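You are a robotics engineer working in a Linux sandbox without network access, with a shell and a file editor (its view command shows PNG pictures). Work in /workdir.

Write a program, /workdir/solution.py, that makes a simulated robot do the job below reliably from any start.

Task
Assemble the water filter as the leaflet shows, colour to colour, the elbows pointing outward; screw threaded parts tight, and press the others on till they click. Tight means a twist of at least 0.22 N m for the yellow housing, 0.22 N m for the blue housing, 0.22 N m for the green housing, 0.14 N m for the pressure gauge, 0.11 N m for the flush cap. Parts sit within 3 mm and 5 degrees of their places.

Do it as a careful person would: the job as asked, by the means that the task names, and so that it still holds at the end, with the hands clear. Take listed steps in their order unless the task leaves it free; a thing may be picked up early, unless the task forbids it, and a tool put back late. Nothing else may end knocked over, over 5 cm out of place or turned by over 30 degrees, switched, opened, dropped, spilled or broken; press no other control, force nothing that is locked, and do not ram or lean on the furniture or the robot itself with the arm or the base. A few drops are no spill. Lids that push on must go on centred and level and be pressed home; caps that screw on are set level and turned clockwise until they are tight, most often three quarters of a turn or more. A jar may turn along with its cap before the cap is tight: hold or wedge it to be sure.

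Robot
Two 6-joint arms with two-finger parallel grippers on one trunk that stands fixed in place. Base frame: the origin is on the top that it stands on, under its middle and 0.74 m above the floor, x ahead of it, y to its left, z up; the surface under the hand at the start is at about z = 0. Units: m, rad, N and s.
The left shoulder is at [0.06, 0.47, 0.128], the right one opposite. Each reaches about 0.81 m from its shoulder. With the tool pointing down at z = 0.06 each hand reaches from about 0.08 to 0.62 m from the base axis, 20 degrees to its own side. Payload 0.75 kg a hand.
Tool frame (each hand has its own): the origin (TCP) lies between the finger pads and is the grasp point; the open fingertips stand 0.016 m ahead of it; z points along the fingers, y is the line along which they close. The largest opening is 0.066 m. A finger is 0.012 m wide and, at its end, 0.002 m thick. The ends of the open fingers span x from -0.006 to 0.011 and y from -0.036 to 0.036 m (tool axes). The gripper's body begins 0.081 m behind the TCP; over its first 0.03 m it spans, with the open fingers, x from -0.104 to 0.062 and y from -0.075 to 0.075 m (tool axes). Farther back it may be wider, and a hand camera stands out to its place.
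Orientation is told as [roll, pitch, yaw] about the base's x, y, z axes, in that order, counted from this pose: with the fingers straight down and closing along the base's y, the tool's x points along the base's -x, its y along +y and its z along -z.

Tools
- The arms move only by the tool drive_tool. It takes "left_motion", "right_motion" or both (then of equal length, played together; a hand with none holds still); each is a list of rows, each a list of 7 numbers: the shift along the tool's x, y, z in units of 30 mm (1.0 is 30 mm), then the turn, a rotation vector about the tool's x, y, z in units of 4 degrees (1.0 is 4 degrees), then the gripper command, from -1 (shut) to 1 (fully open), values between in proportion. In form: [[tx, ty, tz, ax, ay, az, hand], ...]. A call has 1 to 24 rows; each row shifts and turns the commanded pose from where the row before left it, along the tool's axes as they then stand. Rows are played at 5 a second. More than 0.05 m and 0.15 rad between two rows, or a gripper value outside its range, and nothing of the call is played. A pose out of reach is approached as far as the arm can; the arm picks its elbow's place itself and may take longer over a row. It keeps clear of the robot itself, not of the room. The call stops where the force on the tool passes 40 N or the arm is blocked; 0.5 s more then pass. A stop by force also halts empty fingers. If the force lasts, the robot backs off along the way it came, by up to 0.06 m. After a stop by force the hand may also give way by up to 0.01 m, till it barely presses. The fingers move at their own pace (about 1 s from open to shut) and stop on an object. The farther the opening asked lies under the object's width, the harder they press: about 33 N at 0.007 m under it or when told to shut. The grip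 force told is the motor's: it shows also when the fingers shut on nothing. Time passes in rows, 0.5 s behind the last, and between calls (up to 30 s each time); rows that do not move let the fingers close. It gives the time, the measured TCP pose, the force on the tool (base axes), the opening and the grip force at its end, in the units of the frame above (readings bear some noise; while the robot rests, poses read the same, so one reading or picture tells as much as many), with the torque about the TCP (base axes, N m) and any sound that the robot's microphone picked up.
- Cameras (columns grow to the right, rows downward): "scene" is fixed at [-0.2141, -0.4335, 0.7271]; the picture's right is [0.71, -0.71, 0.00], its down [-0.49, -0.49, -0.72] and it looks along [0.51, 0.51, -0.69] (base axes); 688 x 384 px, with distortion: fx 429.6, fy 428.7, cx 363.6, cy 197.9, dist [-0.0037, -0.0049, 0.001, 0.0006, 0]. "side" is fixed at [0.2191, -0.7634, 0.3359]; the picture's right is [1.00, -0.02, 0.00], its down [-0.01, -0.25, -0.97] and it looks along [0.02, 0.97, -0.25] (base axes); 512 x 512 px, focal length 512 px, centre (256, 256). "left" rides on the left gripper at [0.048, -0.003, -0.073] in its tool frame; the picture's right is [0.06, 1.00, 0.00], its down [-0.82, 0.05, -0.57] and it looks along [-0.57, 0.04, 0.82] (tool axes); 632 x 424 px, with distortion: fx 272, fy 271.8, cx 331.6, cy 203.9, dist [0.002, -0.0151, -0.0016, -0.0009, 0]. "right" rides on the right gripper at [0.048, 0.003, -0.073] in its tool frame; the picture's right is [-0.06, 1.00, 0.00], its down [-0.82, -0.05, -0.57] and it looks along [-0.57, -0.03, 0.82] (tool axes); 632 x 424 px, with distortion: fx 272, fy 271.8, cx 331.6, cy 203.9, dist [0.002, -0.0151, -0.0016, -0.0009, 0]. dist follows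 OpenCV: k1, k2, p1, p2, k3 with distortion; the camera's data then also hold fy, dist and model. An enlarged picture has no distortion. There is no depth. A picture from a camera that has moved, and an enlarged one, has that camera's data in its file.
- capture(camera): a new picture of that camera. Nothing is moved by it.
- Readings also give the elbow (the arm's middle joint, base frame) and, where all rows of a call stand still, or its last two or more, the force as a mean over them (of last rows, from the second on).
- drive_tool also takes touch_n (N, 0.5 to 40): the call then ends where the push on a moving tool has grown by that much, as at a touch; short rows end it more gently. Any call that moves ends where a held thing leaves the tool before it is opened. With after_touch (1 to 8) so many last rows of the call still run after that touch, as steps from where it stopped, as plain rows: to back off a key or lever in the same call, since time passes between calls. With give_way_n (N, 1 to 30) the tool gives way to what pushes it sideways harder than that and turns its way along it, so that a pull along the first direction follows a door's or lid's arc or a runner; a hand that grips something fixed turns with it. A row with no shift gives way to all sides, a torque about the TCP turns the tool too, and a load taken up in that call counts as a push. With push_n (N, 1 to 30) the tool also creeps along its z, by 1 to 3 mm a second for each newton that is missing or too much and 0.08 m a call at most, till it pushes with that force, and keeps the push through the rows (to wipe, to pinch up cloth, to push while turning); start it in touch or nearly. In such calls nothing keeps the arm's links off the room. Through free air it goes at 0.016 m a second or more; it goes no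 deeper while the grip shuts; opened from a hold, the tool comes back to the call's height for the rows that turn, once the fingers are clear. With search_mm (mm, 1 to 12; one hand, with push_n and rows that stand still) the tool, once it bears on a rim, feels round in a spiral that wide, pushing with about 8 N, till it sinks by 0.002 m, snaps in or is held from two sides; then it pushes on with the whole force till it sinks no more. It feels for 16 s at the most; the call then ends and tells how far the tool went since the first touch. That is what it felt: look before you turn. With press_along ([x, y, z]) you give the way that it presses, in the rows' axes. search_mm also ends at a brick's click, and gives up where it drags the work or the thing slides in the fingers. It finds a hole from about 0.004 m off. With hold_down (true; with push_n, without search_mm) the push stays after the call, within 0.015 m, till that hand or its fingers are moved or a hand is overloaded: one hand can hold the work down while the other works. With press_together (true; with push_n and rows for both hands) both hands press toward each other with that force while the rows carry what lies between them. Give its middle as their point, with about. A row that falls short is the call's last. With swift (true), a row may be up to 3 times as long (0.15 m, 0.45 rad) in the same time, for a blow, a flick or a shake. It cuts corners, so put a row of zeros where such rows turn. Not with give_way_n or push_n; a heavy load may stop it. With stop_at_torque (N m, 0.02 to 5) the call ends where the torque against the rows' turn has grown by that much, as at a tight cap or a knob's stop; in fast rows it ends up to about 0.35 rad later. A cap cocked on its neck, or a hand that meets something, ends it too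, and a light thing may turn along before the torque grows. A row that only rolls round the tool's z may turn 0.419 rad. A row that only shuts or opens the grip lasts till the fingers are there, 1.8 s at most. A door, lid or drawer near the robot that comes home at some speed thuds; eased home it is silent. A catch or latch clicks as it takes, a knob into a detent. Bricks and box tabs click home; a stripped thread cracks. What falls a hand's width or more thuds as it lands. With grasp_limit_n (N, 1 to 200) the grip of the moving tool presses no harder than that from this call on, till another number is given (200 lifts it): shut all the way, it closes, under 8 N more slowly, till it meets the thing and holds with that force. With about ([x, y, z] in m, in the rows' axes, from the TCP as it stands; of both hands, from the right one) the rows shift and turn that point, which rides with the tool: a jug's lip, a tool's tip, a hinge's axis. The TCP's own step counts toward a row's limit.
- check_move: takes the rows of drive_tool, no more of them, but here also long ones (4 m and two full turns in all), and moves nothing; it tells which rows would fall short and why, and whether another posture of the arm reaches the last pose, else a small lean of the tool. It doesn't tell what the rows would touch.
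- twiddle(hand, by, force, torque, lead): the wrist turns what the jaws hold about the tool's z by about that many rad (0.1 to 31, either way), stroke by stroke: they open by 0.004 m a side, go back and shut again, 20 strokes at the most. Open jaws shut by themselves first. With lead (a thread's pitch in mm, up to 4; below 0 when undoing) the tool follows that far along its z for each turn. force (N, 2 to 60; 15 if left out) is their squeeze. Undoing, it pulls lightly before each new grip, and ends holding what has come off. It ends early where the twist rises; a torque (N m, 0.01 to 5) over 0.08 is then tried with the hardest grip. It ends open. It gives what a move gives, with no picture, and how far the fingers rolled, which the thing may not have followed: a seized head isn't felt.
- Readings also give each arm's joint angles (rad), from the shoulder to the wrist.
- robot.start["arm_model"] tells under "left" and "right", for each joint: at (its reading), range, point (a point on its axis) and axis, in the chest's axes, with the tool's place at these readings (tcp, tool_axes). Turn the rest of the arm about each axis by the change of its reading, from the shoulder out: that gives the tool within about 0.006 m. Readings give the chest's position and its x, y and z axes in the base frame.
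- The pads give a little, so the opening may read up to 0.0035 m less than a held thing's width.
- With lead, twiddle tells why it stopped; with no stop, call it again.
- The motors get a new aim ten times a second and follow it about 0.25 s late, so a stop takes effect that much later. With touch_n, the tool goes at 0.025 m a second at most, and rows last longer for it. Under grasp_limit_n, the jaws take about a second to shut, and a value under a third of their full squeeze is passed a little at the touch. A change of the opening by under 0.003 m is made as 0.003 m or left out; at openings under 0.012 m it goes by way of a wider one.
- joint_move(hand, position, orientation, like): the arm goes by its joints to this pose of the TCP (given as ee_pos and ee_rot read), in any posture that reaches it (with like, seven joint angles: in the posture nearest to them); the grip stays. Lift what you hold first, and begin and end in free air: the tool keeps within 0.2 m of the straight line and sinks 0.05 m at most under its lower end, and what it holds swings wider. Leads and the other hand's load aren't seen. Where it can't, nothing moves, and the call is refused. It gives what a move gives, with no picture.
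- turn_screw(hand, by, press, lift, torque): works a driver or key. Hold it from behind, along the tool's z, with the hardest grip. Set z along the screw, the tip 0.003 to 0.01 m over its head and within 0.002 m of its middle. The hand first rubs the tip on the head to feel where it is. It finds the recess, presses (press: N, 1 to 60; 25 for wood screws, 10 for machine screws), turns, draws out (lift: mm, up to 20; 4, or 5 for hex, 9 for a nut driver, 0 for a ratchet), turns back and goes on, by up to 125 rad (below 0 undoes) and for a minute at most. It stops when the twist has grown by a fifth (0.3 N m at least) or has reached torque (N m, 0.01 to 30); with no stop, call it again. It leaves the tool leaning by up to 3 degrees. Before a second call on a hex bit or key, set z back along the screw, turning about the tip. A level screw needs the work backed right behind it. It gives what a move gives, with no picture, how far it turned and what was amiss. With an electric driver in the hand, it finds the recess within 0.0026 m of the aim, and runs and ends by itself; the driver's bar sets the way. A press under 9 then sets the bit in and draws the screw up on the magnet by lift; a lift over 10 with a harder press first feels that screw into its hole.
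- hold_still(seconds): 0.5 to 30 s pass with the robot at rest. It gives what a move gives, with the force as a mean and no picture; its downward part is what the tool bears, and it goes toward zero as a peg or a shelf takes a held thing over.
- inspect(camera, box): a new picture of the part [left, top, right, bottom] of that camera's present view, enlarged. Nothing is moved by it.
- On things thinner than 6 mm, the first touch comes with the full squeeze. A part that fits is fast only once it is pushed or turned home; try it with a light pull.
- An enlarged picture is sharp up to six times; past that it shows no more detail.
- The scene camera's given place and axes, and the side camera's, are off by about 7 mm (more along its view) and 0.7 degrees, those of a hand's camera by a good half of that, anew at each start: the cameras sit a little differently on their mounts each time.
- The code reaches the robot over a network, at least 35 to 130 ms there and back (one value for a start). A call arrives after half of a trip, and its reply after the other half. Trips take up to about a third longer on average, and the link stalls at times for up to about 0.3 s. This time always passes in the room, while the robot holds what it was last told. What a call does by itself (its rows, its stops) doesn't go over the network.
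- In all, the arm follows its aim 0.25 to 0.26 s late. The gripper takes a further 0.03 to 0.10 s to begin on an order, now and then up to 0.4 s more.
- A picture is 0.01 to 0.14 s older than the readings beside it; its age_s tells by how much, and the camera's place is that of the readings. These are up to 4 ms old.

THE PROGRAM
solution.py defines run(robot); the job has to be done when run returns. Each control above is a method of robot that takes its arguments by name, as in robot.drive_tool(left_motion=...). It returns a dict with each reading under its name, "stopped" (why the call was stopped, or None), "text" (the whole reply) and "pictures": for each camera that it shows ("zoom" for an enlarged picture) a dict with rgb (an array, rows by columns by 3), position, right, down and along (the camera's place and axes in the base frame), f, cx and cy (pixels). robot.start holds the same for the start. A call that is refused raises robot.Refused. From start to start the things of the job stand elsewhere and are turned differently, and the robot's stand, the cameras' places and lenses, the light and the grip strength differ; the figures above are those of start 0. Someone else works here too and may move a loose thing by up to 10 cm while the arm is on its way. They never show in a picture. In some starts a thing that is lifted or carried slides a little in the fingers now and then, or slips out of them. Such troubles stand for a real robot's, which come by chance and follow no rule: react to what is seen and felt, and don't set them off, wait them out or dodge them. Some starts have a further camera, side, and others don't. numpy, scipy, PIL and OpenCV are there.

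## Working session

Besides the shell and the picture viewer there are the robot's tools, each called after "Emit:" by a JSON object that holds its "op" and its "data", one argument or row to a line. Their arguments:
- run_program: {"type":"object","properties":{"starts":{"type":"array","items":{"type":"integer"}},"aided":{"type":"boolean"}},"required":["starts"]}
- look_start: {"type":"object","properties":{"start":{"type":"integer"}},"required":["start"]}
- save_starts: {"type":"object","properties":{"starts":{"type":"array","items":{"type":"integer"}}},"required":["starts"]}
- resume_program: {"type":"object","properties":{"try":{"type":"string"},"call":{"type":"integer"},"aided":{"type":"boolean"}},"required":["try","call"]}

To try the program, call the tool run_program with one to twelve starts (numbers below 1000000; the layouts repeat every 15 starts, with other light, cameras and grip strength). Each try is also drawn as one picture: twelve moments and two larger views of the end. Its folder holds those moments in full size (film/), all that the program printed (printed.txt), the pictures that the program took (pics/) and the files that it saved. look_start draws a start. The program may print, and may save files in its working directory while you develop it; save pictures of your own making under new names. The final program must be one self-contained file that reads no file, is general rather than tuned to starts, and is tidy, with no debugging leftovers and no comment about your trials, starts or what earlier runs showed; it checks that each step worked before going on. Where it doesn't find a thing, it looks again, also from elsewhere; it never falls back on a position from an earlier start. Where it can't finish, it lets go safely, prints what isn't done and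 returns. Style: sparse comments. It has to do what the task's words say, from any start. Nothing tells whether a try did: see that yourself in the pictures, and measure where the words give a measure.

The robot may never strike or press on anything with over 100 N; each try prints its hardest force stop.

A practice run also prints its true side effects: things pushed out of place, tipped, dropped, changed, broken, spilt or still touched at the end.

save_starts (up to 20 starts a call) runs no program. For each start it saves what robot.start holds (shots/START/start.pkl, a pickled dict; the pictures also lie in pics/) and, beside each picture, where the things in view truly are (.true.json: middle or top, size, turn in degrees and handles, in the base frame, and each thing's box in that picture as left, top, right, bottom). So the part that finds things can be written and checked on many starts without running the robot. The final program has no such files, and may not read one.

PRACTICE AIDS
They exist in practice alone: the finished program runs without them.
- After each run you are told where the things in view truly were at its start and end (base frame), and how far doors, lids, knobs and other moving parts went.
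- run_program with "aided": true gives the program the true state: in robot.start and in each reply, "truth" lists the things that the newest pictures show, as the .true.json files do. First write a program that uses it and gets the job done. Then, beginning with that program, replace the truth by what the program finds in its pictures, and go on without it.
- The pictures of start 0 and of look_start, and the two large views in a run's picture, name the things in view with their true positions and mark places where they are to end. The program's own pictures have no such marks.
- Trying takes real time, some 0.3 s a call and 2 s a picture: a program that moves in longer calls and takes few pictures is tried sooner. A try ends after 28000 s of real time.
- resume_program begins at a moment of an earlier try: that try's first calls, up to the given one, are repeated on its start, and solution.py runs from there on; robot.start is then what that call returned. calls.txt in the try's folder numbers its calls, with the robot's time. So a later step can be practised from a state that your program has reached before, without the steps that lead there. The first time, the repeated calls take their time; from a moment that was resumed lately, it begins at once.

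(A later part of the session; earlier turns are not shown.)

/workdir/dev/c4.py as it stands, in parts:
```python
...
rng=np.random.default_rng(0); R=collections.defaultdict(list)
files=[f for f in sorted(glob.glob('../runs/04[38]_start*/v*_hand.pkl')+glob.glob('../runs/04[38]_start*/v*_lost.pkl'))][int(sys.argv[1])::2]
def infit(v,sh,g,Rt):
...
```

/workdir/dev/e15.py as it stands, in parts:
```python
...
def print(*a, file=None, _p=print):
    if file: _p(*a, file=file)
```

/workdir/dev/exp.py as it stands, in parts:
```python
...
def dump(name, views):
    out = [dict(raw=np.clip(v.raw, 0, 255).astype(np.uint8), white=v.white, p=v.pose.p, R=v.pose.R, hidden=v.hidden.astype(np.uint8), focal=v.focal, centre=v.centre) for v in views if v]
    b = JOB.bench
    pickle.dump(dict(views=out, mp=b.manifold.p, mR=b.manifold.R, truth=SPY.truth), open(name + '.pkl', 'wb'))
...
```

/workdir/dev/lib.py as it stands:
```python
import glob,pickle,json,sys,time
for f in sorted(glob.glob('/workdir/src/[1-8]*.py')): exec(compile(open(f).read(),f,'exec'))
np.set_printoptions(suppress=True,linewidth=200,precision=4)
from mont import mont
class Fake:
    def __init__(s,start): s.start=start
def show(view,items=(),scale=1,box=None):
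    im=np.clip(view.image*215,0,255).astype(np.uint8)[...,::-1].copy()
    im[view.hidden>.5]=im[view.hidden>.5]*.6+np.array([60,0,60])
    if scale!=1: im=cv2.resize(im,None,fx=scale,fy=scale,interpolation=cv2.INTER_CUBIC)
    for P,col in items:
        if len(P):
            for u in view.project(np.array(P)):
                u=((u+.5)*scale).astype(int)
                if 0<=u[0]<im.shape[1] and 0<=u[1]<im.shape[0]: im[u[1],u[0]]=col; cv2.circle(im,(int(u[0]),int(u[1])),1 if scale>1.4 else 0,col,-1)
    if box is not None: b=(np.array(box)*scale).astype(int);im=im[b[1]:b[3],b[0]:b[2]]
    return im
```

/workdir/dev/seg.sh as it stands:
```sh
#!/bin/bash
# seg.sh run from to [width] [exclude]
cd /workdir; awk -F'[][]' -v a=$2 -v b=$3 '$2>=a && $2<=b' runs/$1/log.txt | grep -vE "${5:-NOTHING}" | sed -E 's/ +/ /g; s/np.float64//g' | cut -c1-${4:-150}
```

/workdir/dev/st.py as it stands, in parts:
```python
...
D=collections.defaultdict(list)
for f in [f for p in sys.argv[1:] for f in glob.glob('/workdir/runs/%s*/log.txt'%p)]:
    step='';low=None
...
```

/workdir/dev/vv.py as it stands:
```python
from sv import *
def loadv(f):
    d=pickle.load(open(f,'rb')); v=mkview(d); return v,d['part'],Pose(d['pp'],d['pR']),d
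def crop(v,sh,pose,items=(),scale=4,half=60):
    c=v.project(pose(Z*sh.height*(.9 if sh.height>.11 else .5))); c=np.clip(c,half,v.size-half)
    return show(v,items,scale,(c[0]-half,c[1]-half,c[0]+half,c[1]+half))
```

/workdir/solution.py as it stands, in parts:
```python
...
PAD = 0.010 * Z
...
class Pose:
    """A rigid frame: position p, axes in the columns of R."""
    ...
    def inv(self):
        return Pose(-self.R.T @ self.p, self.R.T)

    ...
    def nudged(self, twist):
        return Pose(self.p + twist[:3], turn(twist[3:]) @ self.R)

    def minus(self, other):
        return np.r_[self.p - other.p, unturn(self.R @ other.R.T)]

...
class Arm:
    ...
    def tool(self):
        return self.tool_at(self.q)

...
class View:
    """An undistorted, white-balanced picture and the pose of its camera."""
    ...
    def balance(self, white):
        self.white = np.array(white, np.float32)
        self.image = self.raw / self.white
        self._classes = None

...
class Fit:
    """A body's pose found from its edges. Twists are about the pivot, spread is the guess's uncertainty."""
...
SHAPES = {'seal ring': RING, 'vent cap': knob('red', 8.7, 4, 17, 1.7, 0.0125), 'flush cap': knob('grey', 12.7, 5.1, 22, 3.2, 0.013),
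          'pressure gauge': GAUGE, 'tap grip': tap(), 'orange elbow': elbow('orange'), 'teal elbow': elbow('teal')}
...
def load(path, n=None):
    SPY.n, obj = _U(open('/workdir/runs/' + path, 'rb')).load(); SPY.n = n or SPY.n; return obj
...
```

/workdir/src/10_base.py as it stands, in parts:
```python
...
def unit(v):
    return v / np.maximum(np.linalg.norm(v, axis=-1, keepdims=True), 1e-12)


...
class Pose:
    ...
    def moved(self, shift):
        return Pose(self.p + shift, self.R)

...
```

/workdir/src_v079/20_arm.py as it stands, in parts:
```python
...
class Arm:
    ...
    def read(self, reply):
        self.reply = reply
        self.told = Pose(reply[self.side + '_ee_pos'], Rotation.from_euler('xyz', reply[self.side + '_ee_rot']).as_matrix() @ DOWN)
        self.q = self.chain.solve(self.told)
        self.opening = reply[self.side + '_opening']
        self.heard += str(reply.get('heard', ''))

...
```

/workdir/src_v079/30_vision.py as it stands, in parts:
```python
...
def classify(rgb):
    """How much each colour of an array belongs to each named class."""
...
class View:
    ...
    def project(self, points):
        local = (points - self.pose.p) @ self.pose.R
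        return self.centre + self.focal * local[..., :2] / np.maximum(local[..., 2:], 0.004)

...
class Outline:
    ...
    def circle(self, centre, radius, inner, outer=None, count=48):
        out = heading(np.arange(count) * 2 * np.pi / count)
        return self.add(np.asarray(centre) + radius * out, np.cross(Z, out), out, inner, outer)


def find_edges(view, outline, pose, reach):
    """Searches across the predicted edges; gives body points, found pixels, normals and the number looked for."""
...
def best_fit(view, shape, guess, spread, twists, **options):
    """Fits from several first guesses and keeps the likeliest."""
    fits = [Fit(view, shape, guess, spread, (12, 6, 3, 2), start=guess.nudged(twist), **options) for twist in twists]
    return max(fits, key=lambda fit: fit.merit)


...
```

```bash
cd /workdir && dev/seg.sh 080_start56 918 950 220; echo; dev/seg.sh 080_start60 930 1045 200
```

```text
[919] plan 2.94 2.0 left 0.0 0.0 [120. -60. 0.] 0.0
[921] see [ 0.57 0.46 0.05 0. -0. -37.89] 110 0.66
[922] lower [0.22 1.58 1.49] [-1.01 -4.35 -0.32 -7.54 4.21 4.5 ]
[923] see [ 1.01 -0.77 -2.18 -0. -0. 10.49] 98 0.6
[923] at grip [ 1.23 0.81 -0.68]
[924] shut 19.3 [ -1.18 0. 0.05 0. -2.39 -12.35]
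[926] in hand [-0.42 0.42 0.5 -3.95 -2.52 12.37] 68 0.41 68 72
[929] in hand [-0.13 -0.09 0.21 -1.56 2.31 -6.57] 102 0.62 102 103
[933] direct 0.92 [((0.91), 'right', 0.3), ((1.69), 'right', 0.45), ((2.39), 'right', 0.15), ((2.44), 'right', 0.45)]
[933] plan 0.92 2.0 right 0.3 0.0 [240.31 -86.57 34.66] 0.0
[937] see [ 0.53 1.54 -2.28 -0. 0. 9.34] 123 0.69
[938] lower [-0.95 0.36 0.76] [ 6.27 -0.78 -1.84 -13.19 3.46 16.47]
[939] see [-0.35 0.1 0.58 -0. 0. 4.1 ] 97 0.54
[940] lower [-1.27 0.45 0.94] [ 7.28 -0.34 -3.77 -13.57 6.76 18.6 ]
[941] lower [ 1.4 0.17 -0.18] [-1.37 0.19 1.44 -7.17 -4.41 4.98]
[942] lower [ 0.3 0.21 -0.01] [-0.19 0.86 -1.31 -1.5 0.88 8.18]
[942] at grip [ 0.3 0.21 -0.01]
[943] drive_tool stopped in row 1 (right hand): the force on the tool passed its limit at 40 N (the readings are from after the stop); the commanded pose is now the measured one stopped in row 1 (right hand): the force o
[945] TROUBLE teal elbow the hand was stopped [([0.122, -0.063, 0.019], -92.0, 1)]

[930] shut 22.1 [-0.62 0. -0.42 -0. -1.81 1.38]
[932] in hand [ 0.19 0.15 0.23 1.01 -2.32 -6.6 ] 86 0.56 86 88
[935] in hand [ 0.14 -0.01 -0.25 -1.43 -1.56 1.43] 86 0.56 86 89
[939] direct 0.93 [((0.91), 'right', 0.3), ((1.68), 'right', 0.45), ((2.27), 'right', 0.45), ((2.39), 'right', 0.15)]
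[939] plan 0.93 2.0 right 0.3 0.0 [136.9 -84.66 36.87] 0.0
[943] see [ 1.49 1.19 -1.67 -0. 0. 9.06] 124 0.7
[944] lower [0.86 0.45 0.74] [ -5. -2.34 -0.16 5.37 -1.64 -10.9 ]
[945] see [ 0.84 0.27 0.2 -0. -0. -4.21] 128 0.73
[946] lower [1.02 1.71 1.74] [-0.73 -1.76 -4.91 -5.54 2.06 1.86]
[947] lower [ 0.47 -0.51 -0.46] [-0.88 -0.38 2.89 -3.54 -3.4 -1.43]
[947] at grip [ 0.47 -0.51 -0.46]
[948] shut 19.3 [ 1.44 0. 0.56 -0. 1.59 -3.89]
[950] in hand [-0.95 -0.37 0.53 5.16 5.34 30.47] 77 0.44 77 81
[952] in hand [-1.39 -0.74 3.87 -0.94 6.07 30.25] 81 0.45 66 81
[952] fix [-0.92 -0.13 -0.03 0.13 0.24 2.4 ] 80 1.0
[954] in hand [-0.03 -0.02 0.25 1.41 1.47 1.19] 71 0.4 71 72
[954] fix [0.29 1.1 0.16 0.35 0.17 1.42] 82 0.96
[955] lower [ 1.48 -0.36 2. ] [-3.74 -1.77 -6.25 0.48 11.11 -2.72]
[956] lower [-0.32 -0.03 -0.69] [ 0.53 1.45 0.57 0.51 -1.02 0.84]
[957] touch [ 0.93 -0.27 10.1 ] [0. 1.2 3.2] [([0.138, -0.095, 0.07], -87.0, 1)]
[958] probe [ 0.57 -0.2 8.2 ] [-0.59 -2.4 13.75] [([0.138, -0.095, 0.068], -87.0, 1)]
[960] in hand [-0.14 0.07 0.24 -4.15 -3.29 4.38] 78 0.44 78 84
[960] fix [-0.11 -0.09 -0.01 0.69 0.4 0.29] 83 0.98
[961] lower [0.53 1.05 0.91] [ 0.49 3.07 -7.68 -2.81 6.72 1.42]
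[962] lower [-0.93 -0.82 0.9 ] [ 1.25 -8.83 9.41 1.29 -8.18 -3.36]
[963] lower [ 0.13 -0.1 0.3 ] [ 0.8 -0.15 -1.12 -2.55 2.28 -0.19]
[964] touch [ 0.18 -0.2 9.7 ] [1.1 0.3 3.4] [([0.137, -0.095, 0.07], -87.0, 1)]
[965] probe [ 0.05 -0.5 7.7 ] [-0.32 -1.98 15.8 ] [([0.137, -0.095, 0.068], -87.0, 2)]
[967] MOVED teal elbow [0.171, -0.171, 0.011] 93 by 100.9 hand 118.44
[969] seated [-0.57 0.04 -4.29 0. 0. 36.94] 22 0.12 [([0.171, -0.17, 0.01], 60.0, 95)]
[971] seated [ -0.5 -0.05 -4.64 0. 0. 123.38] 27 0.15 [([0.171, -0.17, 0.01], 60.0, 95)]
[973] seated [-0.23 0.97 -6.27 -0. 0. 81.75] 34 0.21 [([0.171, -0.17, 0.01], 60.0, 95)]
[976] seated [ 0.16 -0. -2.58 0. -0. 163.44] 41 0.24 [([0.171, -0.17, 0.01], 60.0, 95)]
[977] lower [0.74 0.82 1.2 ] [ 0.53 -1.05 -2.63 -5.68 0.34 6.07]
[978] lower [ 0.93 -0.2 -0.11] [-0.44 -0.43 1.26 -5.69 -2.16 6.07]
[984] seated [-0.69 0.04 -4.52 -0. 0. 74.67] 28 0.16 [([0.171, -0.17, 0.01], 60.0, 95)]
[986] seated [ -0.47 -0.07 -4.67 0. 0. 116.26] 25 0.14 [([0.171, -0.17, 0.01], 60.0, 95)]
[988] seated [-0.21 0.91 -6.2 -0. 0. 6.68] 35 0.21 [([0.171, -0.17, 0.01], 60.0, 95)]
[991] seated [ 0.18 0.02 -3.01 0. 0. 171.6 ] 41 0.24 [([0.171, -0.17, 0.01], 60.0, 95)]
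[992] lower [2.65 0.75 0.77] [-5.95 -0.22 -1.52 -0.74 -3.42 1.59]
[993] lower [-0.77 -0.3 0.47] [ 2.31 -1.32 -0.59 -1.73 3.73 3.57]
[999] seated [-0.55 -0.01 -4.23 0. 0. 62.21] 23 0.13 [([0.171, -0.17, 0.01], 60.0, 95)]
[1001] seated [ -0.48 -0.07 -4.65 -0. 0. 130.74] 25 0.14 [([0.171, -0.17, 0.01], 60.0, 95)]
[1003] seated [-0.19 1.19 -5.37 -0. 0. 29.1 ] 35 0.21 [([0.171, -0.17, 0.01], 60.0, 95)]
[1006] seated [ 0.1 -0.05 -2.37 0. -0. 164.53] 41 0.24 [([0.171, -0.17, 0.01], 60.0, 95)]
[1007] lower [0.96 0.57 1. ] [-0.86 -1.25 -1.59 -3.63 -0.48 9.71]
[1008] lower [ 0.32 0.7 -0.09] [-0.88 0.82 0.06 1.39 -4.12 -3.77]
[1014] seated [-0.66 0.07 -4.25 0. 0. 25.15] 23 0.13 [([0.171, -0.17, 0.01], 60.0, 95)]
[1016] seated [ -0.64 -0.02 -4.55 -0. 0. 139.02] 27 0.15 [([0.171, -0.17, 0.01], 60.0, 95)]
[1018] seated [-0.18 1.03 -6.36 -0. 0. 31.52] 37 0.23 [([0.171, -0.17, 0.01], 60.0, 95)]
[1019] lower [0.85 0.63 0.59] [ 2.49 1.35 -4.09 -12.65 3.44 10.08]
[1020] lower [ 0.02 0.02 -0.2 ] [-0.6 -0.9 2.72 1.35 -4.81 -1.86]
[1026] seated [-0.61 0.08 -3.98 0. 0. 4.68] 22 0.12 [([0.171, -0.17, 0.01], 60.0, 95)]
[1028] seated [ -0.13 -0.13 -4.34 0. 0. -61.81] 26 0.13 [([0.171, -0.17, 0.01], 60.0, 95)]
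[1030] seated [ -0.2 0.55 -4.93 -0. 0. -108.62] 27 0.17 [([0.171, -0.17, 0.01], 60.0, 95)]
[1033] seated [ 0.14 -0.07 -3.47 0. 0. 151.42] 43 0.25 [([0.171, -0.17, 0.01], 60.0, 95)]
[1034] lower [ 0.99 -0.66 0.22] [-1.46 -1.46 0.89 -4.02 1.12 5.69]
[1035] lower [0.35 0.18 0.11] [ 1.3 -1.1 1.8 -5.98 -4.16 7.92]
[1040] TROUBLE teal elbow it does not point the right way [([0.171, -0.17, 0.01], 60.0, 95)]
```

```bash
cd /workdir && ls runs/080_start60 | grep -E "v09(4[0-9]|5[0-9])" ; ls runs/080_start53 | grep -E "study|v03[89]"; python3 - <<'E'
import cv2, numpy as np, glob
fs=[sorted(glob.glob('/workdir/runs/080_start60/v%04d_*.png'%n))[0] for n in (945,950,952,954)]
ims=[cv2.resize(cv2.imread(f)[60:330,190:480],None,fx=2,fy=2,interpolation=cv2.INTER_NEAREST) for f in fs]
cv2.imwrite('/workdir/pics/c60.png',np.vstack([np.hstack(ims[:2]),np.hstack(ims[2:])]))
E
cat src/30_vision.py
```

```text
v0943_see.pkl
v0943_see.png
v0945_see.pkl
v0945_see.png
v0950_hand.pkl
v0950_hand.png
v0952_hand.pkl
v0952_hand.png
v0954_hand.pkl
v0954_hand.png
study364.pkl
study373.pkl
v0389_see.pkl
v0389_see.png
v0391_see.pkl
v0391_see.png
v0395_hand.pkl
v0395_hand.png
v0399_hand.pkl
v0399_hand.png


# Colours relative to the manifold's white.
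COLOURS = {'yellow': [(0.97, 0.80, 0.26), (0.80, 0.58, 0.15)], 'orange': [(0.92, 0.46, 0.19), (0.75, 0.31, 0.11)],
           'red': [(0.85, 0.17, 0.16), (0.55, 0.09, 0.07)], 'green': [(0.22, 0.60, 0.35), (0.18, 0.42, 0.19)],
           'teal': [(0.17, 0.62, 0.62), (0.18, 0.45, 0.40)], 'blue': [(0.20, 0.40, 0.73), (0.20, 0.30, 0.46)],
           'wood': [(0.91, 0.72, 0.47), (0.62, 0.45, 0.28)], 'plain': [(1, 1, 1), (0.8, 0.74, 0.68)]}
# What gloss or shade may make of a colour.
AKIN = {'red': 'orange', 'orange': 'red', 'green': 'teal', 'teal': 'green', 'grey': 'black'}
HUES = unit(np.array([c for pair in COLOURS.values() for c in pair], np.float32))


def ramp(value, low, high):
    return np.clip((value - low) / (high - low), 0, 1)


def classify(rgb):
    """How much each colour of an array belongs to each named class."""
    near = unit(rgb + np.float32(0.004)) @ HUES.T
    weight = np.exp((near - near.max(-1, keepdims=True)) * 260)
    share = (weight[..., ::2] + weight[..., 1::2]) / weight.sum(-1, keepdims=True)
    level = rgb.max(-1)
    vivid = ramp(level - rgb.min(-1), 0.07, 0.13)
    black = (1 - ramp(level, 0.24, 0.34)) * (1 - vivid)
    out = {name: share[..., i] * (1 - black) for i, name in enumerate(COLOURS)}
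    out.update(black=black, white=out['plain'] * ramp(level, 0.56, 0.70), grey=out['plain'] * (1 - ramp(level, 0.60, 0.74)))
    return out


class View:
    """An undistorted, white-balanced picture and the pose of its camera."""

    def __init__(self, picture, white=None):
        self.size = np.array(picture['rgb'].shape[1::-1])
        self.focal = np.array([picture['f'], picture.get('fy', picture['f'])])
        self.centre = np.array([picture['cx'], picture['cy']]) - 0.5
        image = picture['rgb'].astype(np.float32)
        if 'dist' in picture:
            K = np.array([[self.focal[0], 0, self.centre[0]], [0, self.focal[1], self.centre[1]], [0, 0, 1]])
            maps = cv2.initUndistortRectifyMap(K, np.array(picture['dist'], float), None, K, tuple(self.size), cv2.CV_32FC1)
            image = np.maximum(cv2.remap(image, *maps, cv2.INTER_CUBIC, borderMode=cv2.BORDER_REPLICATE), 0)
        self.raw = image
        self.balance(self.guess_white() if white is None else white)
        axes = np.array([picture[k] for k in ('right', 'down', 'along')]).T
        self.pose = Pose(picture['position'], Rotation.from_matrix(axes).as_matrix())
        self.hidden = np.zeros(image.shape[:2], np.float32)

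    def guess_white(self):
        pixels = self.raw[::3, ::3].reshape(-1, 3)
        return np.median(pixels[pixels.min(1) >= np.percentile(pixels.min(1), 98)], 0)

    def balance(self, white):
        self.white = np.array(white, np.float32)
        self.image = self.raw / self.white
        self._classes = None

    @property
    def classes(self):
        if self._classes is None:
            self._classes = {name: np.uint8(255 * layer) for name, layer in classify(cv2.GaussianBlur(self.image, (0, 0), 0.7)).items()}
        return self._classes

    def project(self, points):
        local = (points - self.pose.p) @ self.pose.R
        return self.centre + self.focal * local[..., :2] / np.maximum(local[..., 2:], 0.004)

    def on_level(self, pixels, height):
        flat = (np.asarray(pixels, float) - self.centre) / self.focal
        rays = np.concatenate([flat, np.ones(flat.shape[:-1] + (1,))], -1) @ self.pose.R.T
        return self.pose.p + rays * (height - self.pose.p[2]) / np.minimum(rays[..., 2:], -0.02)

    def sample(self, layer, pixels, outside=0.0):
        grid = pixels.reshape(len(pixels), -1, 2).astype(np.float32)
        found = cv2.remap(layer, grid[..., 0], grid[..., 1], cv2.INTER_LINEAR, borderValue=(outside,) * 3)
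        return found.reshape(pixels.shape[:-1] + layer.shape[2:])

    def free(self, pixels):
        return self.sample(self.hidden, pixels, 1.0) < 0.5

    def hide(self, points, margin=2):
        hull = cv2.convexHull(np.clip(self.project(points), -9000, 9000).astype(np.int32))
        cv2.fillConvexPoly(self.hidden, hull, 1.0)
        if margin:
            cv2.polylines(self.hidden, [hull], True, 1.0, 2 * margin)


class Outline:
    """Points on edges of a body, with each edge's direction, its outer side and the colours on both sides."""

    def __init__(self, rough=0.0):
        self.rough = rough
        self.points, self.along, self.outward, self.inner, self.outer = [], [], [], [], []

    def add(self, points, along, outward, inner, outer=None, keep=None):
        keep = np.ones(len(points), bool) if keep is None else keep
        for store, value in ((self.points, points), (self.along, along), (self.outward, outward)):
            store.extend(np.broadcast_to(value, points.shape)[keep])
        self.inner += [inner] * int(keep.sum())
        self.outer += [outer] * int(keep.sum())
        return self

    def circle(self, centre, radius, inner, outer=None, count=48):
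        out = heading(np.arange(count) * 2 * np.pi / count)
        return self.add(np.asarray(centre) + radius * out, np.cross(Z, out), out, inner, outer)


def find_edges(view, outline, pose, reach):
    """Searches across the predicted edges; gives body points, found pixels, normals and the number looked for."""
    if not outline.points:
        return np.zeros((0, 3)), np.zeros((0, 2)), np.zeros((0, 2)), 0
    points = np.array(outline.points)
    pixels = view.project(pose(points))
    along = unit(view.project(pose(points + 1e-4 * np.array(outline.along))) - pixels)
    normals = along[:, ::-1] * [1, -1]
    out = view.project(pose(points + 1e-4 * np.array(outline.outward))) - pixels
    normals *= np.where((out * normals).sum(1) < 0, -1, 1)[:, None]
    steps = np.arange(-reach - 3, reach + 3.1, 0.5)
    track = pixels[:, None] + steps[:, None] * normals[:, None]
    profile, free = view.sample(view.image, track), view.free(track)
    before, after = (profile[:, :-12] + profile[:, 2:-10]) / 2, (profile[:, 12:] + profile[:, 10:-2]) / 2
    inner, outer = classify(before), classify(after)
    for side in (inner, outer):
        side.update({name: side[name] + side[other] for name, other in AKIN.items()})
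    gain = after.sum(2) / (before.sum(2) + 0.01)
    inner['hole'], outer['hole'] = ramp(gain, 1.25, 1.7), 0 * gain
    inner['dial'], outer['dial'] = inner['plain'], ramp(gain, 0.85, 1)
    match = np.zeros(before.shape[:2])
    for i, (a, b) in enumerate(zip(outline.inner, outline.outer)):
        match[i] = inner[a][i] * (outer[b][i] if b else 1 - outer[a][i] * (0.5 if a == 'grey' else 1))
    change = after - before
    contrast = np.linalg.norm(change, axis=2)
    slope = ((profile[:, 8:-4] - profile[:, 4:-8]) * unit(change)).sum(2)
    valid = free[:, :-12] & free[:, 12:] & (match > 0.35) & (contrast > 0.09) & (slope > 0.3 * contrast)
    score = valid * match * np.sqrt(np.maximum(slope, 0)) * (1 - 0.4 * np.abs(steps[6:-6]) / (reach + 1))
    best, rows = score.argmax(1), np.arange(len(points))
    window = best[:, None] + np.arange(1, 12)
    rise = np.maximum((np.diff(profile[rows[:, None], window], axis=1) * change[rows, best][:, None]).sum(2), 0) ** 2 + 1e-12
    offset = (rise * (steps[window[:, 1:]] - 0.25)).sum(1) / rise.sum(1)
    found = score[rows, best] > 0
    visible = free[:, len(steps) // 2 - 5] & free[:, len(steps) // 2 + 5]
    return points[found], (pixels + offset[:, None] * normals)[found], normals[found], int(visible.sum())


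class Fit:
    """A body's pose found from its edges. Twists are about the pivot, spread is the guess's uncertainty."""

    def __init__(self, view, shape, guess, spread, reaches=(8, 4, 2), pivot=None, axes=np.eye(3), start=None):
        pivot = guess.p if pivot is None else pivot
        to_body = guess.inv @ Pose(pivot)
        prior = np.kron(np.eye(2), axes.T) / np.array(spread)[:, None]
        frame, home = (start or guess) @ to_body, Pose(pivot)
        self.count, self.share, self.information = 0, 0.0, np.zeros((6, 6))
        for reach in reaches:
            pose = frame @ to_body.inv
            outline = shape(pose.inv(view.pose.p))
            points, pixels, normals, self.wanted = find_edges(view, outline, pose, reach)
            slack = outline.rough * view.focal[0] / norm(frame.p - view.pose.p) if outline.rough else 0
            if len(points) < 6:
                self.count, self.share = 0, 0.0
                break
            for scale in np.hypot(np.geomspace(reach / 2, max(0.35, reach / 8), 5), slack):
                world = (frame @ to_body.inv)(points)
                miss = ((pixels - view.project(world)) * normals).sum(1)
                local = (world - view.pose.p) @ view.pose.R
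                gain = normals * view.focal / local[:, 2:]
                pull = np.c_[gain, -(gain * local[:, :2]).sum(1) / local[:, 2]] @ view.pose.R.T
                J = np.c_[pull, np.cross(world - frame.p, pull)]
                weight = 1 / (1 + (miss / scale) ** 2) ** 1.5 / max(scale, 0.6) ** 2
                # Blur and glare shift all edges outward or inward alike, which says nothing of the distance.
                common = weight / (weight.sum() + 4)
                pulls = (J - common @ J) * weight[:, None]
                self.information = pulls.T @ J
                step = np.linalg.solve(self.information + prior.T @ prior, pulls.T @ miss - prior.T @ prior @ frame.minus(home))
                frame = frame.nudged(step)
            miss -= J @ step
            self.count = int((np.abs(miss - np.clip(common @ miss, -0.5, 0.5)) < 0.9 + slack).sum())
            self.share = self.count / max(self.wanted, len(points))
        self.pose = frame @ to_body.inv
        self.merit = self.count - 1.5 * norm(prior @ frame.minus(home)) ** 2


def best_fit(view, shape, guess, spread, twists, **options):
    """Fits from several first guesses and keeps the likeliest."""
    fits = [Fit(view, shape, guess, spread, (12, 6, 3, 2), start=guess.nudged(twist), **options) for twist in twists]
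    return max(fits, key=lambda fit: fit.merit)


DECK, RACK, NECK = 0.036, 0.027, 0.0135
NECKS = {'yellow': (0, 0.092), 'blue': (0, 0), 'green': (0, -0.092)}
PORTS = {'orange': (-0.072, 0.124), 'black': (-0.072, 0.062), 'white': (-0.072, 0), 'grey': (-0.072, -0.062), 'teal': (-0.072, -0.124)}
DISCS = Outline()
for _colour, _place in NECKS.items():
    DISCS.circle((*_place, DECK), 0.0339, _colour, 'white', 64)
for _colour, _place in PORTS.items():
    DISCS.circle((*_place, DECK), 0.0139, _colour, 'white', 32)


def blobs(layer, least):
    mask = cv2.morphologyEx((layer > 127).astype(np.uint8), cv2.MORPH_CLOSE, np.ones((5, 5), np.uint8))
    hulls = [cv2.convexHull(c) for c in cv2.findContours(mask, cv2.RETR_EXTERNAL, cv2.CHAIN_APPROX_SIMPLE)[0]]
    moments = [m for m in map(cv2.moments, hulls) if m['m00'] >= least]
    return [(m['m10'] / m['m00'], m['m01'] / m['m00']) for m in moments]


def balance_on_deck(view, manifold):
    spots = np.array([(x, y, DECK) for x in (-0.048, -0.040, 0.030) for y in np.linspace(-0.14, 0.14, 29)])
    pixels = view.project(manifold(spots))
    seen = view.sample(view.raw, pixels)[view.free(pixels)]
    seen = seen[np.abs(unit(seen / view.white) - 3 ** -0.5).max(1) < 0.08]
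    if len(seen) >= 12:
        view.balance(np.median(seen[seen.sum(1) >= 0.8 * np.percentile(seen.sum(1), 80)], 0))


def search_manifold(view):
    """Finds the manifold anywhere in a picture from its blue and green discs."""
    spots = {c: [view.on_level(p, DECK) for p in blobs(view.classes[c], 60)] for c in ('blue', 'green')}
    best = None
    for blue in spots['blue']:
        for green in spots['green']:
            if abs(norm(blue - green) - 0.092) < 0.025:
                guess = Pose(blue * [1, 1, 0], turn(Z * (bearing(blue - green) - np.pi / 2)))
                fit = Fit(view, lambda eye: DISCS, guess, [0.01] * 3 + [0.05] * 3, (14, 10, 7, 4, 2), guess((0, 0, DECK)))
                if fit.count > 70 and fit.share > 0.3 and (best is None or fit.count > best.count):
                    best = fit
    return best and best.pose


class Calibration:
    """Finds the manifold's place, the joints' offsets and the cameras' mounts from views of the manifold."""
    ARM_SPREAD = np.array([0.03, 0.015, 0.015, 0.05, 0.04, 0.05] + [0.0045] * 3 + [0.008] * 3)

    def __init__(self, arms):
        self.arms, self.manifold, self.views = list(arms), None, []
        self.mounts = [arm.mount for arm in self.arms]
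        self.values = np.zeros((len(self.arms), 12))

    def add(self, arm, camera, information):
        """camera: its pose in the manifold's frame."""
        noise = np.linalg.inv(information + np.eye(6)) + np.diag([0.0005] * 3 + [0.0015] * 3) ** 2
        self.views.append((self.arms.index(arm), arm.q.copy(), camera, np.linalg.cholesky(np.linalg.inv(noise)).T))
        for _ in range(3):
            self.improve()

    def improve(self):
        size = 4 + self.values.size
        weights = np.r_[1, 1, 1 / 0.003, 1, np.tile(1 / self.ARM_SPREAD, len(self.arms))]
        rows, misses = [np.diag(weights)], [-weights * np.r_[0, 0, self.manifold.p[2], 0, self.values.ravel()]]
        for index, q, seen, root in self.views:
            arm = self.arms[index]
            tool, seen = arm.chain.pose(q + arm.offsets), self.manifold @ seen
            camera = tool @ arm.mount
            J = np.zeros((6, size))
            J[:3, :3], J[:, 3] = -np.eye(3), -np.r_[np.cross(Z, seen.p - self.manifold.p), Z]
            J[:, 4 + 12 * index:16 + 12 * index] = np.c_[arm.chain.jacobian(q + arm.offsets, camera.p), np.kron(np.eye(2), tool.R)]
            miss = root @ seen.minus(camera)
            trust = 1 / np.sqrt(1 + miss @ miss / 100)
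            rows.append(trust * root @ J)
            misses.append(trust * miss)
        step = np.linalg.lstsq(np.concatenate(rows), np.concatenate(misses), rcond=None)[0]
        self.manifold = self.manifold.nudged(np.r_[step[:3], 0, 0, step[3]])
        self.values += step[4:].reshape(self.values.shape)
        for arm, mount, values in zip(self.arms, self.mounts, self.values):
            arm.offsets, arm.mount = values[:6].copy(), mount.nudged(values[6:])
```

View /workdir/pics/c60.png

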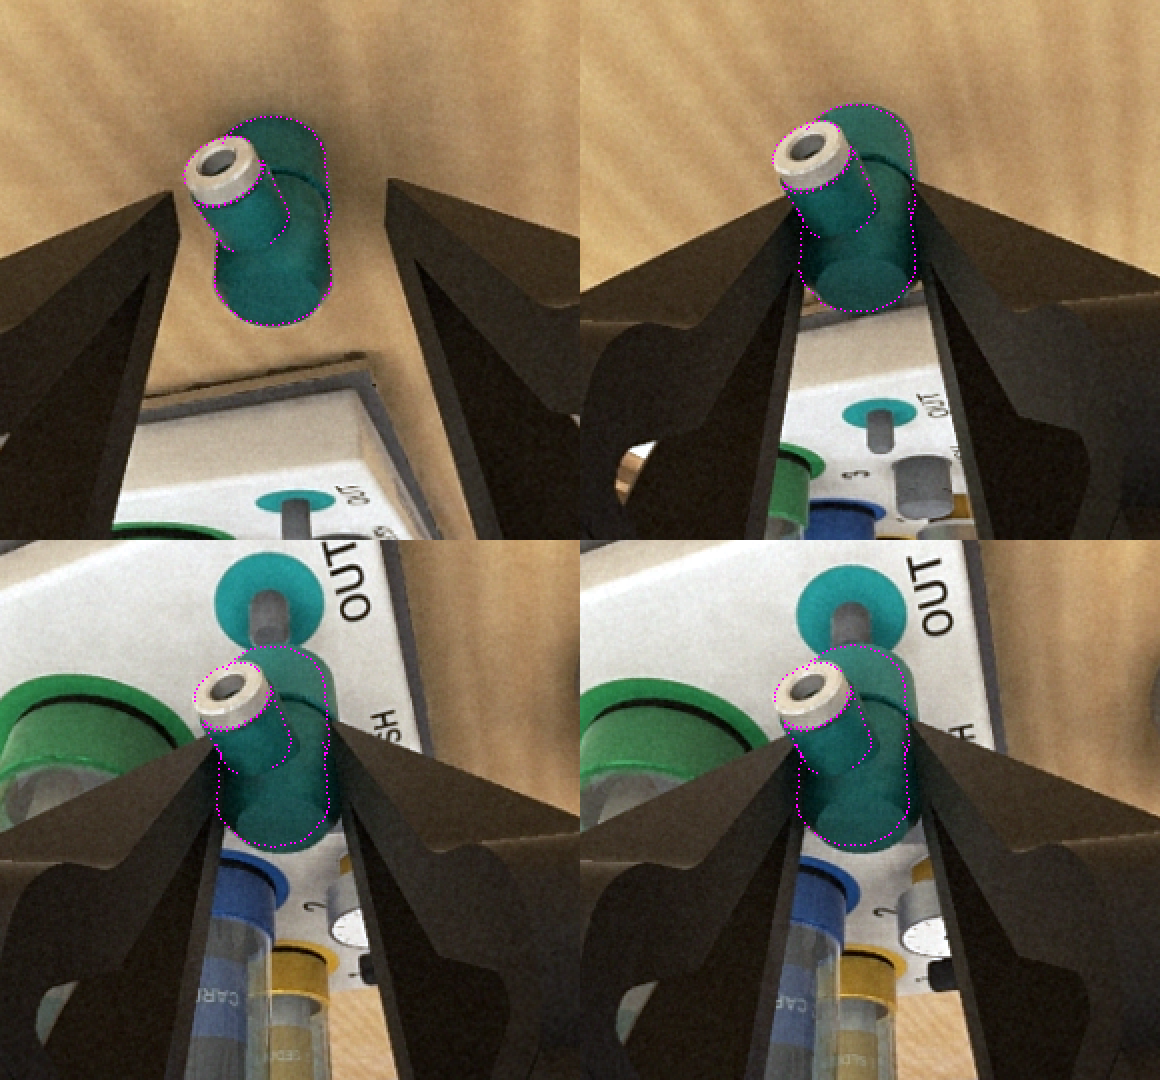

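```bash
cd /workdir && cat dev/off.py; cat > dev/t_elbow.py <<'E'
import sys, glob, pickle; sys.path.insert(0,'/workdir/dev'); sys.path.insert(0,'/workdir')
from solution import *
import solution
def lv(d):
    v=View.__new__(View); v.raw=d['raw'].astype(np.float32); v.size=np.array(v.raw.shape[1::-1]); v.focal=d['focal']; v.centre=d['centre']; v.balance(d['white']); v.pose=Pose(d['p'],d['R']); v.hidden=d['hidden'].astype(np.float32); return v
if __name__=='__main__':
    d0=pickle.load(open('/workdir/runs/080_start60/v0950_hand.pkl','rb'))
    tool0=Pose(d0['tp'],d0['tR']); grip=(tool0.inv@Pose(d0['pp'],d0['pR'])).nudged(-np.array([-0.95,-0.37,0.53,5.16,5.34,30.47])/1000)
    for n in (950,952,954):
        d=pickle.load(open('/workdir/runs/080_start60/v%04d_hand.pkl'%n,'rb')); view=lv(d); shape=SHAPES[d['part']]; tool=Pose(d['tp'],d['tR'])
        spreads = np.array([0.003, 0.0007, 0.003, min(0.008, shape.sway), shape.sway, 0.1])
        g=tool@grip
        for axes,nm in ((tool.R,'tool'),):
          for spin in (0,.1,-.1,.2,-.2):
            for ax,an in ((tool.R@Z,'toolz'),(g.R@Z,'partz')):
                f=Fit(view,shape,g,spreads,(12,6,3,2),tool(PAD),axes,start=g.nudged(np.r_[0,0,0,ax*spin]))
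                print(n,spin,an,np.round((tool.inv@f.pose).minus(grip)*1000,1),f.count,round(f.share,2),round(f.merit,1))
E
python3 dev/t_elbow.py
```

```text
from vv import *
import lib
L=[]
lib.log=lambda *a:print('   ',*[np.round(x,2) if isinstance(x,(np.ndarray,float)) else x for x in a]); lib.tr=lambda n:''
class Rob:
    def check_move(s,**k): return {'text':''}
class U(pickle.Unpickler):
    def persistent_load(s,p): return Rob() if p[0]=='spy' else getattr(lib,p[1]) if p[0]=='cls' else SHAPES[p[1]]
def state(path): return U(open('/workdir/runs/'+path,'rb')).load()[1][0]
950 0 toolz [-2.6 -1.   4.6  2.9  5.4 50.2] 75 0.42 63.4
950 0 partz [-2.6 -1.   4.6  2.9  5.4 50.2] 75 0.42 63.4
950 0.1 toolz [-2.6 -1.   4.6  2.9  5.4 51.5] 74 0.41 62.4
950 0.1 partz [-2.5 -0.9  4.7  0.4  7.5 49.2] 77 0.43 65.8
950 -0.1 toolz [-2.6 -1.   4.7  1.8  6.6 50.2] 72 0.4 60.3
950 -0.1 partz [-2.6 -1.   4.6  3.   5.2 52.1] 74 0.41 62.2
950 0.2 toolz [-2.5 -1.   4.3  2.9  4.5 58.7] 82 0.46 70.3
950 0.2 partz [-2.6 -1.   4.7  2.3  5.9 47.6] 75 0.42 63.8
950 -0.2 toolz [-2.5 -0.9  4.5  0.6  6.9 50.2] 80 0.45 69.3
950 -0.2 partz [-2.6 -1.   4.7  1.6  6.5 48.5] 73 0.41 61.7
952 0 toolz [-2.4 -1.   4.4 -0.8  9.6 62.2] 74 0.42 61.6
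952 0 partz [-2.4 -1.   4.4 -0.8  9.6 62.2] 74 0.42 61.6
952 0.1 toolz [-2.5 -1.   4.6 -0.1  8.2 57.7] 73 0.41 60.9
952 0.1 partz [-2.5 -1.   4.4 -0.5  8.7 59.1] 73 0.41 60.9
952 -0.1 toolz [-2.5 -0.9  4.5 -1.2  9.2 59.9] 77 0.43 64.8
952 -0.1 partz [-2.4 -1.   4.4 -0.5 10.2 63. ] 75 0.42 62.3
952 0.2 toolz [-2.3 -0.9  4.2 -0.6 10.7 61.3] 76 0.43 64.2
952 0.2 partz [-2.4 -0.9  4.1 -0.   5.6 51. ] 73 0.41 63.3
952 -0.2 toolz [-2.4 -0.8  4.1 -2.3  6.4 57.1] 76 0.43 65.3
952 -0.2 partz [-2.5 -0.9  4.2 -0.2  5.9 57. ] 73 0.41 62.0
954 0 toolz [-2.1 -0.9  3.9  2.9  8.3 51.1] 72 0.4 62.4
954 0 partz [-2.1 -0.9  3.9  2.9  8.3 51.1] 72 0.4 62.4
954 0.1 toolz [-2.1 -1.   3.8  2.6  9.6 48.4] 76 0.43 66.5
954 0.1 partz [-2.1 -0.9  3.9  2.1  9.9 49.9] 77 0.44 67.5
954 -0.1 toolz [-2.  -0.9  3.6  1.7  8.4 44.8] 76 0.43 67.8
954 -0.1 partz [-2.1 -0.9  4.1  2.8 10.6 47.2] 74 0.42 64.4
954 0.2 toolz [-2.1 -0.9  3.9  2.3  9.7 45.7] 77 0.44 68.0
954 0.2 partz [-1.7 -0.4  2.6 -1.6  5.8 25.6] 70 0.4 66.5
954 -0.2 toolz [-2.  -0.8  3.4  3.4  6.8 41.1] 75 0.42 67.7
954 -0.2 partz [-2.  -0.8  3.3  4.2  5.2 37.2] 73 0.41 66.4
```

```bash
cd /workdir && cat > dev/t2.py <<'E'
from t_elbow import *
d0=pickle.load(open('/workdir/runs/080_start60/v0950_hand.pkl','rb'))
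tool0=Pose(d0['tp'],d0['tR']); grip=(tool0.inv@Pose(d0['pp'],d0['pR'])).nudged(-np.array([-0.95,-0.37,0.53,5.16,5.34,30.47])/1000)
print(grip.p, grip(Z*.025))
ims=[]
for n in (950,952):
    d=pickle.load(open('/workdir/runs/080_start60/v%04d_hand.pkl'%n,'rb')); view=lv(d); shape=SHAPES[d['part']]; tool=Pose(d['tp'],d['tR'])
    g=tool@grip
    for spreads in ([0.003, 0.003, 0.003, .008, .03, 0.1],[0.003, 0.003, 0.003, .1, .1, 0.1]):
        for y in (0,.001,.002):
            f=Fit(view,shape,g,spreads,(12,6,3,2),tool(PAD),tool.R,start=g.moved(tool.R@Y*y))
            print(n,y,np.round((tool.inv@f.pose).minus(grip)*1000,1),f.count,round(f.share,2),round(f.merit,1))
    for pose in (g,f.pose):
        im=np.clip(view.image*215,0,255).astype(np.uint8)[...,::-1]; im=cv2.resize(im,None,fx=4,fy=4,interpolation=cv2.INTER_CUBIC)
        o=shape(pose.inv(view.pose.p)); P,px,nr,w=find_edges(view,o,pose,6)
        for u in view.project(pose(np.array(o.points))): cv2.circle(im,tuple(np.round(u*4+1.5).astype(int)),1,(255,0,255),-1)
        for u in px: cv2.circle(im,tuple(np.round(u*4+1.5).astype(int)),1,(0,255,255),-1)
        ims.append(im[400:920,1100:1500])
cv2.imwrite('/workdir/pics/c60b.png',np.hstack(ims))
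E
cd dev && python3 t2.py
```

```text
[ 0.0088 -0.      0.0344] [0.0014 0.     0.0106]
950 0 [-2.7 -1.1  5.2  0.2 10.6 60.1] 77 0.43 69.8
950 0.001 [-2.7 -1.1  5.2  0.2 11.  60.5] 77 0.43 69.7
950 0.002 [-2.7 -1.1  5.2  0.1 11.2 60.2] 78 0.44 70.6
950 0 [-2.6 -1.   5.3 -3.2 13.7 61.4] 75 0.42 67.6
950 0.001 [-2.6 -1.1  4.8  3.7  7.4 56.4] 76 0.42 69.9
950 0.002 [ -2.5  -0.7   5.4 -16.   20.9  66. ] 79 0.44 71.2
952 0 [-2.3 -1.1  4.5  1.3 14.1 66.3] 74 0.41 67.8
952 0.001 [-2.4 -1.1  4.5  1.5 11.7 64.6] 74 0.41 67.9
952 0.002 [-2.5 -1.   4.5 -0.2  9.6 64.4] 74 0.41 68.0
952 0 [-2.3 -1.   4.4 -0.3 15.  64.9] 83 0.46 77.3
952 0.001 [-2.1 -0.9  4.3 -2.8 19.3 68.8] 76 0.43 70.4
952 0.002 [-2.6 -1.   4.7  0.4 10.2 62.5] 71 0.4 64.8
```

View /workdir/pics/c60b.png

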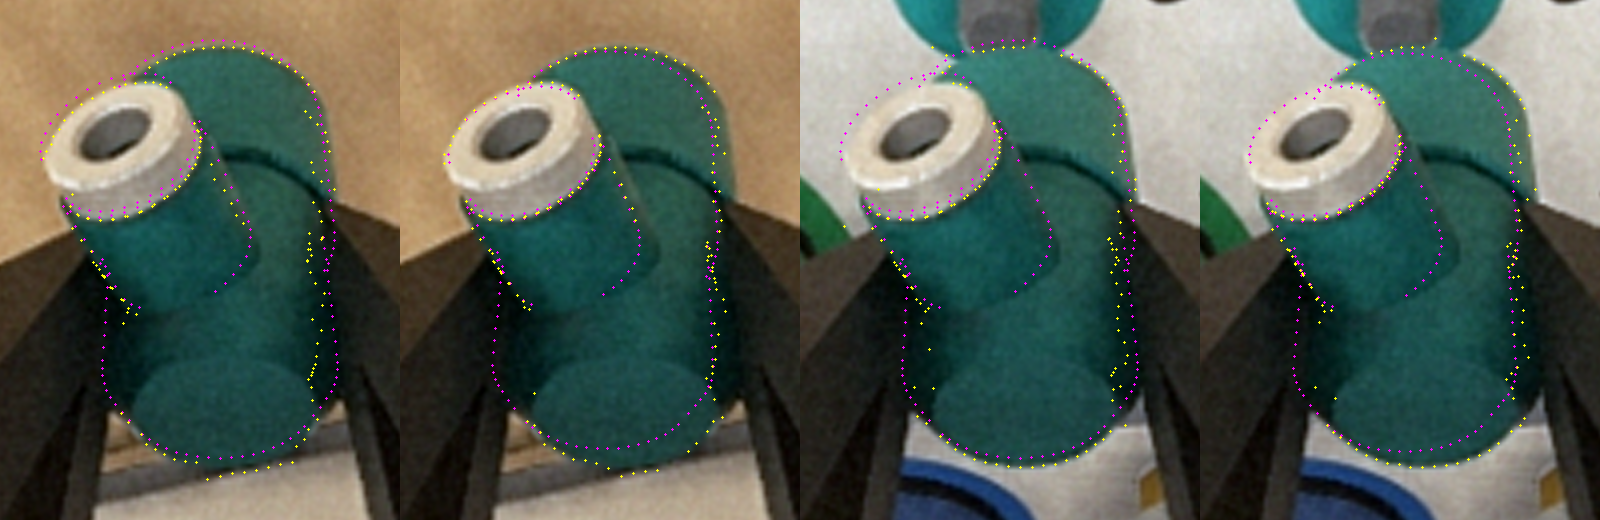

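```bash
cd /workdir && nproc && cat > dev/t3.py <<'E'
from t_elbow import *
import re, os
from multiprocessing import Pool
src=open('/workdir/src/30_vision.py').read()
def variant(k):
    s=src
    if k==1:
        s=s.replace("inner, outer = classify(before), classify(after)\n","inner, outer = classify(before), classify(after)\n    lit = classify(unit(after + np.float32(0.004)))\n    outer.update({name: lit[name] for name in ('green','teal','blue')})\n")
    if k==2:
        s=s.replace("inner, outer = classify(before), classify(after)\n","inner, outer = classify(before), classify(after)\n    lit = classify(unit(after + np.float32(0.004)))\n    outer.update({name: lit[name] for name in ('green','teal','blue','red','orange')})\n")
    if k==3:
        s=s.replace("inner, outer = classify(before), classify(after)\n","inner, outer = classify(before), classify(after)\n    for side,c in ((inner,before),(outer,after)):\n        lit = classify(unit(c + np.float32(0.004)))\n        side.update({name: lit[name] for name in ('green','teal','blue')})\n")
    a=s.index('def find_edges'); b=s.index('class Fit')
    exec(s[a:b],solution.__dict__)
def seqs(run):
    fs=sorted(glob.glob(run+'/v*_see.pkl')+glob.glob(run+'/v*_hand.pkl')); out=[]; first=True
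    log={int(m.group(1)):np.array(m.group(2).split(),float) for m in re.finditer(r'\[(\d+)\] +in hand \[([^\]]*)\]',open(run+'/log.txt').read())}
    for f in fs:
        if f.endswith('see.pkl'): first=True; continue
        n=int(os.path.basename(f)[1:5]); d=pickle.load(open(f,'rb'))
        if first: grip=(Pose(d['tp'],d['tR']).inv@Pose(d['pp'],d['pR'])).nudged(-log[n]/1000); first=False
        if any(k in d['part'] for k in sys.argv[2].split(',')): out.append((f,d['part'],grip.p,grip.R))
    return out
def one(a):
    f,name,gp,gR=a; grip=Pose(gp,gR); d=pickle.load(open(f,'rb')); view=lv(d); shape=SHAPES[name]; tool=Pose(d['tp'],d['tR']); res=[]
    for k in (0,1,2,3):
        variant(k)
        spreads = np.array([0.003, 0.0007, 0.003, min(0.008, shape.sway), shape.sway, 0.1 if shape.period > np.pi else 1e-4])
        slides = [np.r_[tool.R @ (0, 0, z), 0,0,0] for z in (0, 0.004)]
        s=best_fit(view, shape, tool @ grip, spreads, slides, pivot=tool(PAD), axes=tool.R)
        res.append(np.r_[(tool.inv@s.pose).minus(grip)*1000,s.count,s.share])
    return f,name,np.array(res)
if __name__=='__main__':
    with Pool(4) as p:
        A=sum(p.map(seqs,sorted(sum([glob.glob('/workdir/runs/%s*'%k) for k in sys.argv[1].split(',')],[]))),[]); R=p.map(one,A)
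    pickle.dump(R,open('/tmp/t3.pkl','wb'))
    for name in sorted({r[1] for r in R}):
        M=np.array([r[2] for r in R if r[1]==name]); print(name,len(M))
        for k in range(M.shape[1]): print('  ',k,'med',np.round(np.median(M[:,k],0),2),'p90|.|',np.round(np.percentile(np.abs(M[:,k,:3]),90,0),2),'max',np.round(np.abs(M[:,k,:3]).max(0),1))
E
cd dev && time OMP_NUM_THREADS=1 python3 t3.py 079,080 elbow,vent
```

```text
2
orange elbow 70
   0 med [ 0.28  0.15 -0.2   2.8  -0.91  4.36 90.5   0.51] p90|.| [0.88 0.68 2.08] max [1.7 1.  3.5]
   1 med [ 0.28  0.15 -0.2   2.8  -0.91  4.36 90.5   0.51] p90|.| [0.88 0.68 2.08] max [1.7 1.  3.5]
   2 med [ 0.26  0.15 -0.17  2.47 -1.04  4.27 86.5   0.49] p90|.| [0.87 0.68 2.08] max [1.7 1.  3.1]
   3 med [ 0.28  0.15 -0.2   2.8  -0.91  4.36 90.5   0.51] p90|.| [0.88 0.68 2.08] max [1.7 1.  3.5]
teal elbow 123
   0 med [-0.05  0.16 -0.11  0.52 -1.44  8.41 90.    0.52] p90|.| [1.53 0.75 1.94] max [7.  1.5 7. ]
   1 med [-0.07  0.2  -0.04  0.08 -2.63  9.02 83.    0.49] p90|.| [1.09 0.74 1.34] max [5.4 1.5 3.9]
   2 med [-0.07  0.2  -0.04  0.08 -2.63  9.02 83.    0.49] p90|.| [1.09 0.74 1.34] max [5.4 1.5 3.9]
   3 med [-0.02  0.19 -0.11  0.16 -3.92  7.6  90.    0.53] p90|.| [1.01 0.73 1.31] max [5.3 1.2 2.2]
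vent cap 216
   0 med [-0.4   0.21  0.63 -0.39 -1.2   0.   52.    0.73] p90|.| [0.78 0.61 1.39] max [1.4 1.  2.4]
   1 med [-0.4   0.21  0.63 -0.39 -1.2   0.   52.    0.73] p90|.| [0.78 0.61 1.39] max [1.4 1.  2.4]
   2 med [-0.42  0.2   0.63 -0.42 -1.61  0.   50.    0.71] p90|.| [0.8  0.61 1.4 ] max [1.4 1.  2.4]
   3 med [-0.4   0.21  0.63 -0.39 -1.2   0.   52.    0.73] p90|.| [0.78 0.61 1.39] max [1.4 1.  2.4]
real	0m45.536s
user	1m27.715s
sys	0m0.940s
```

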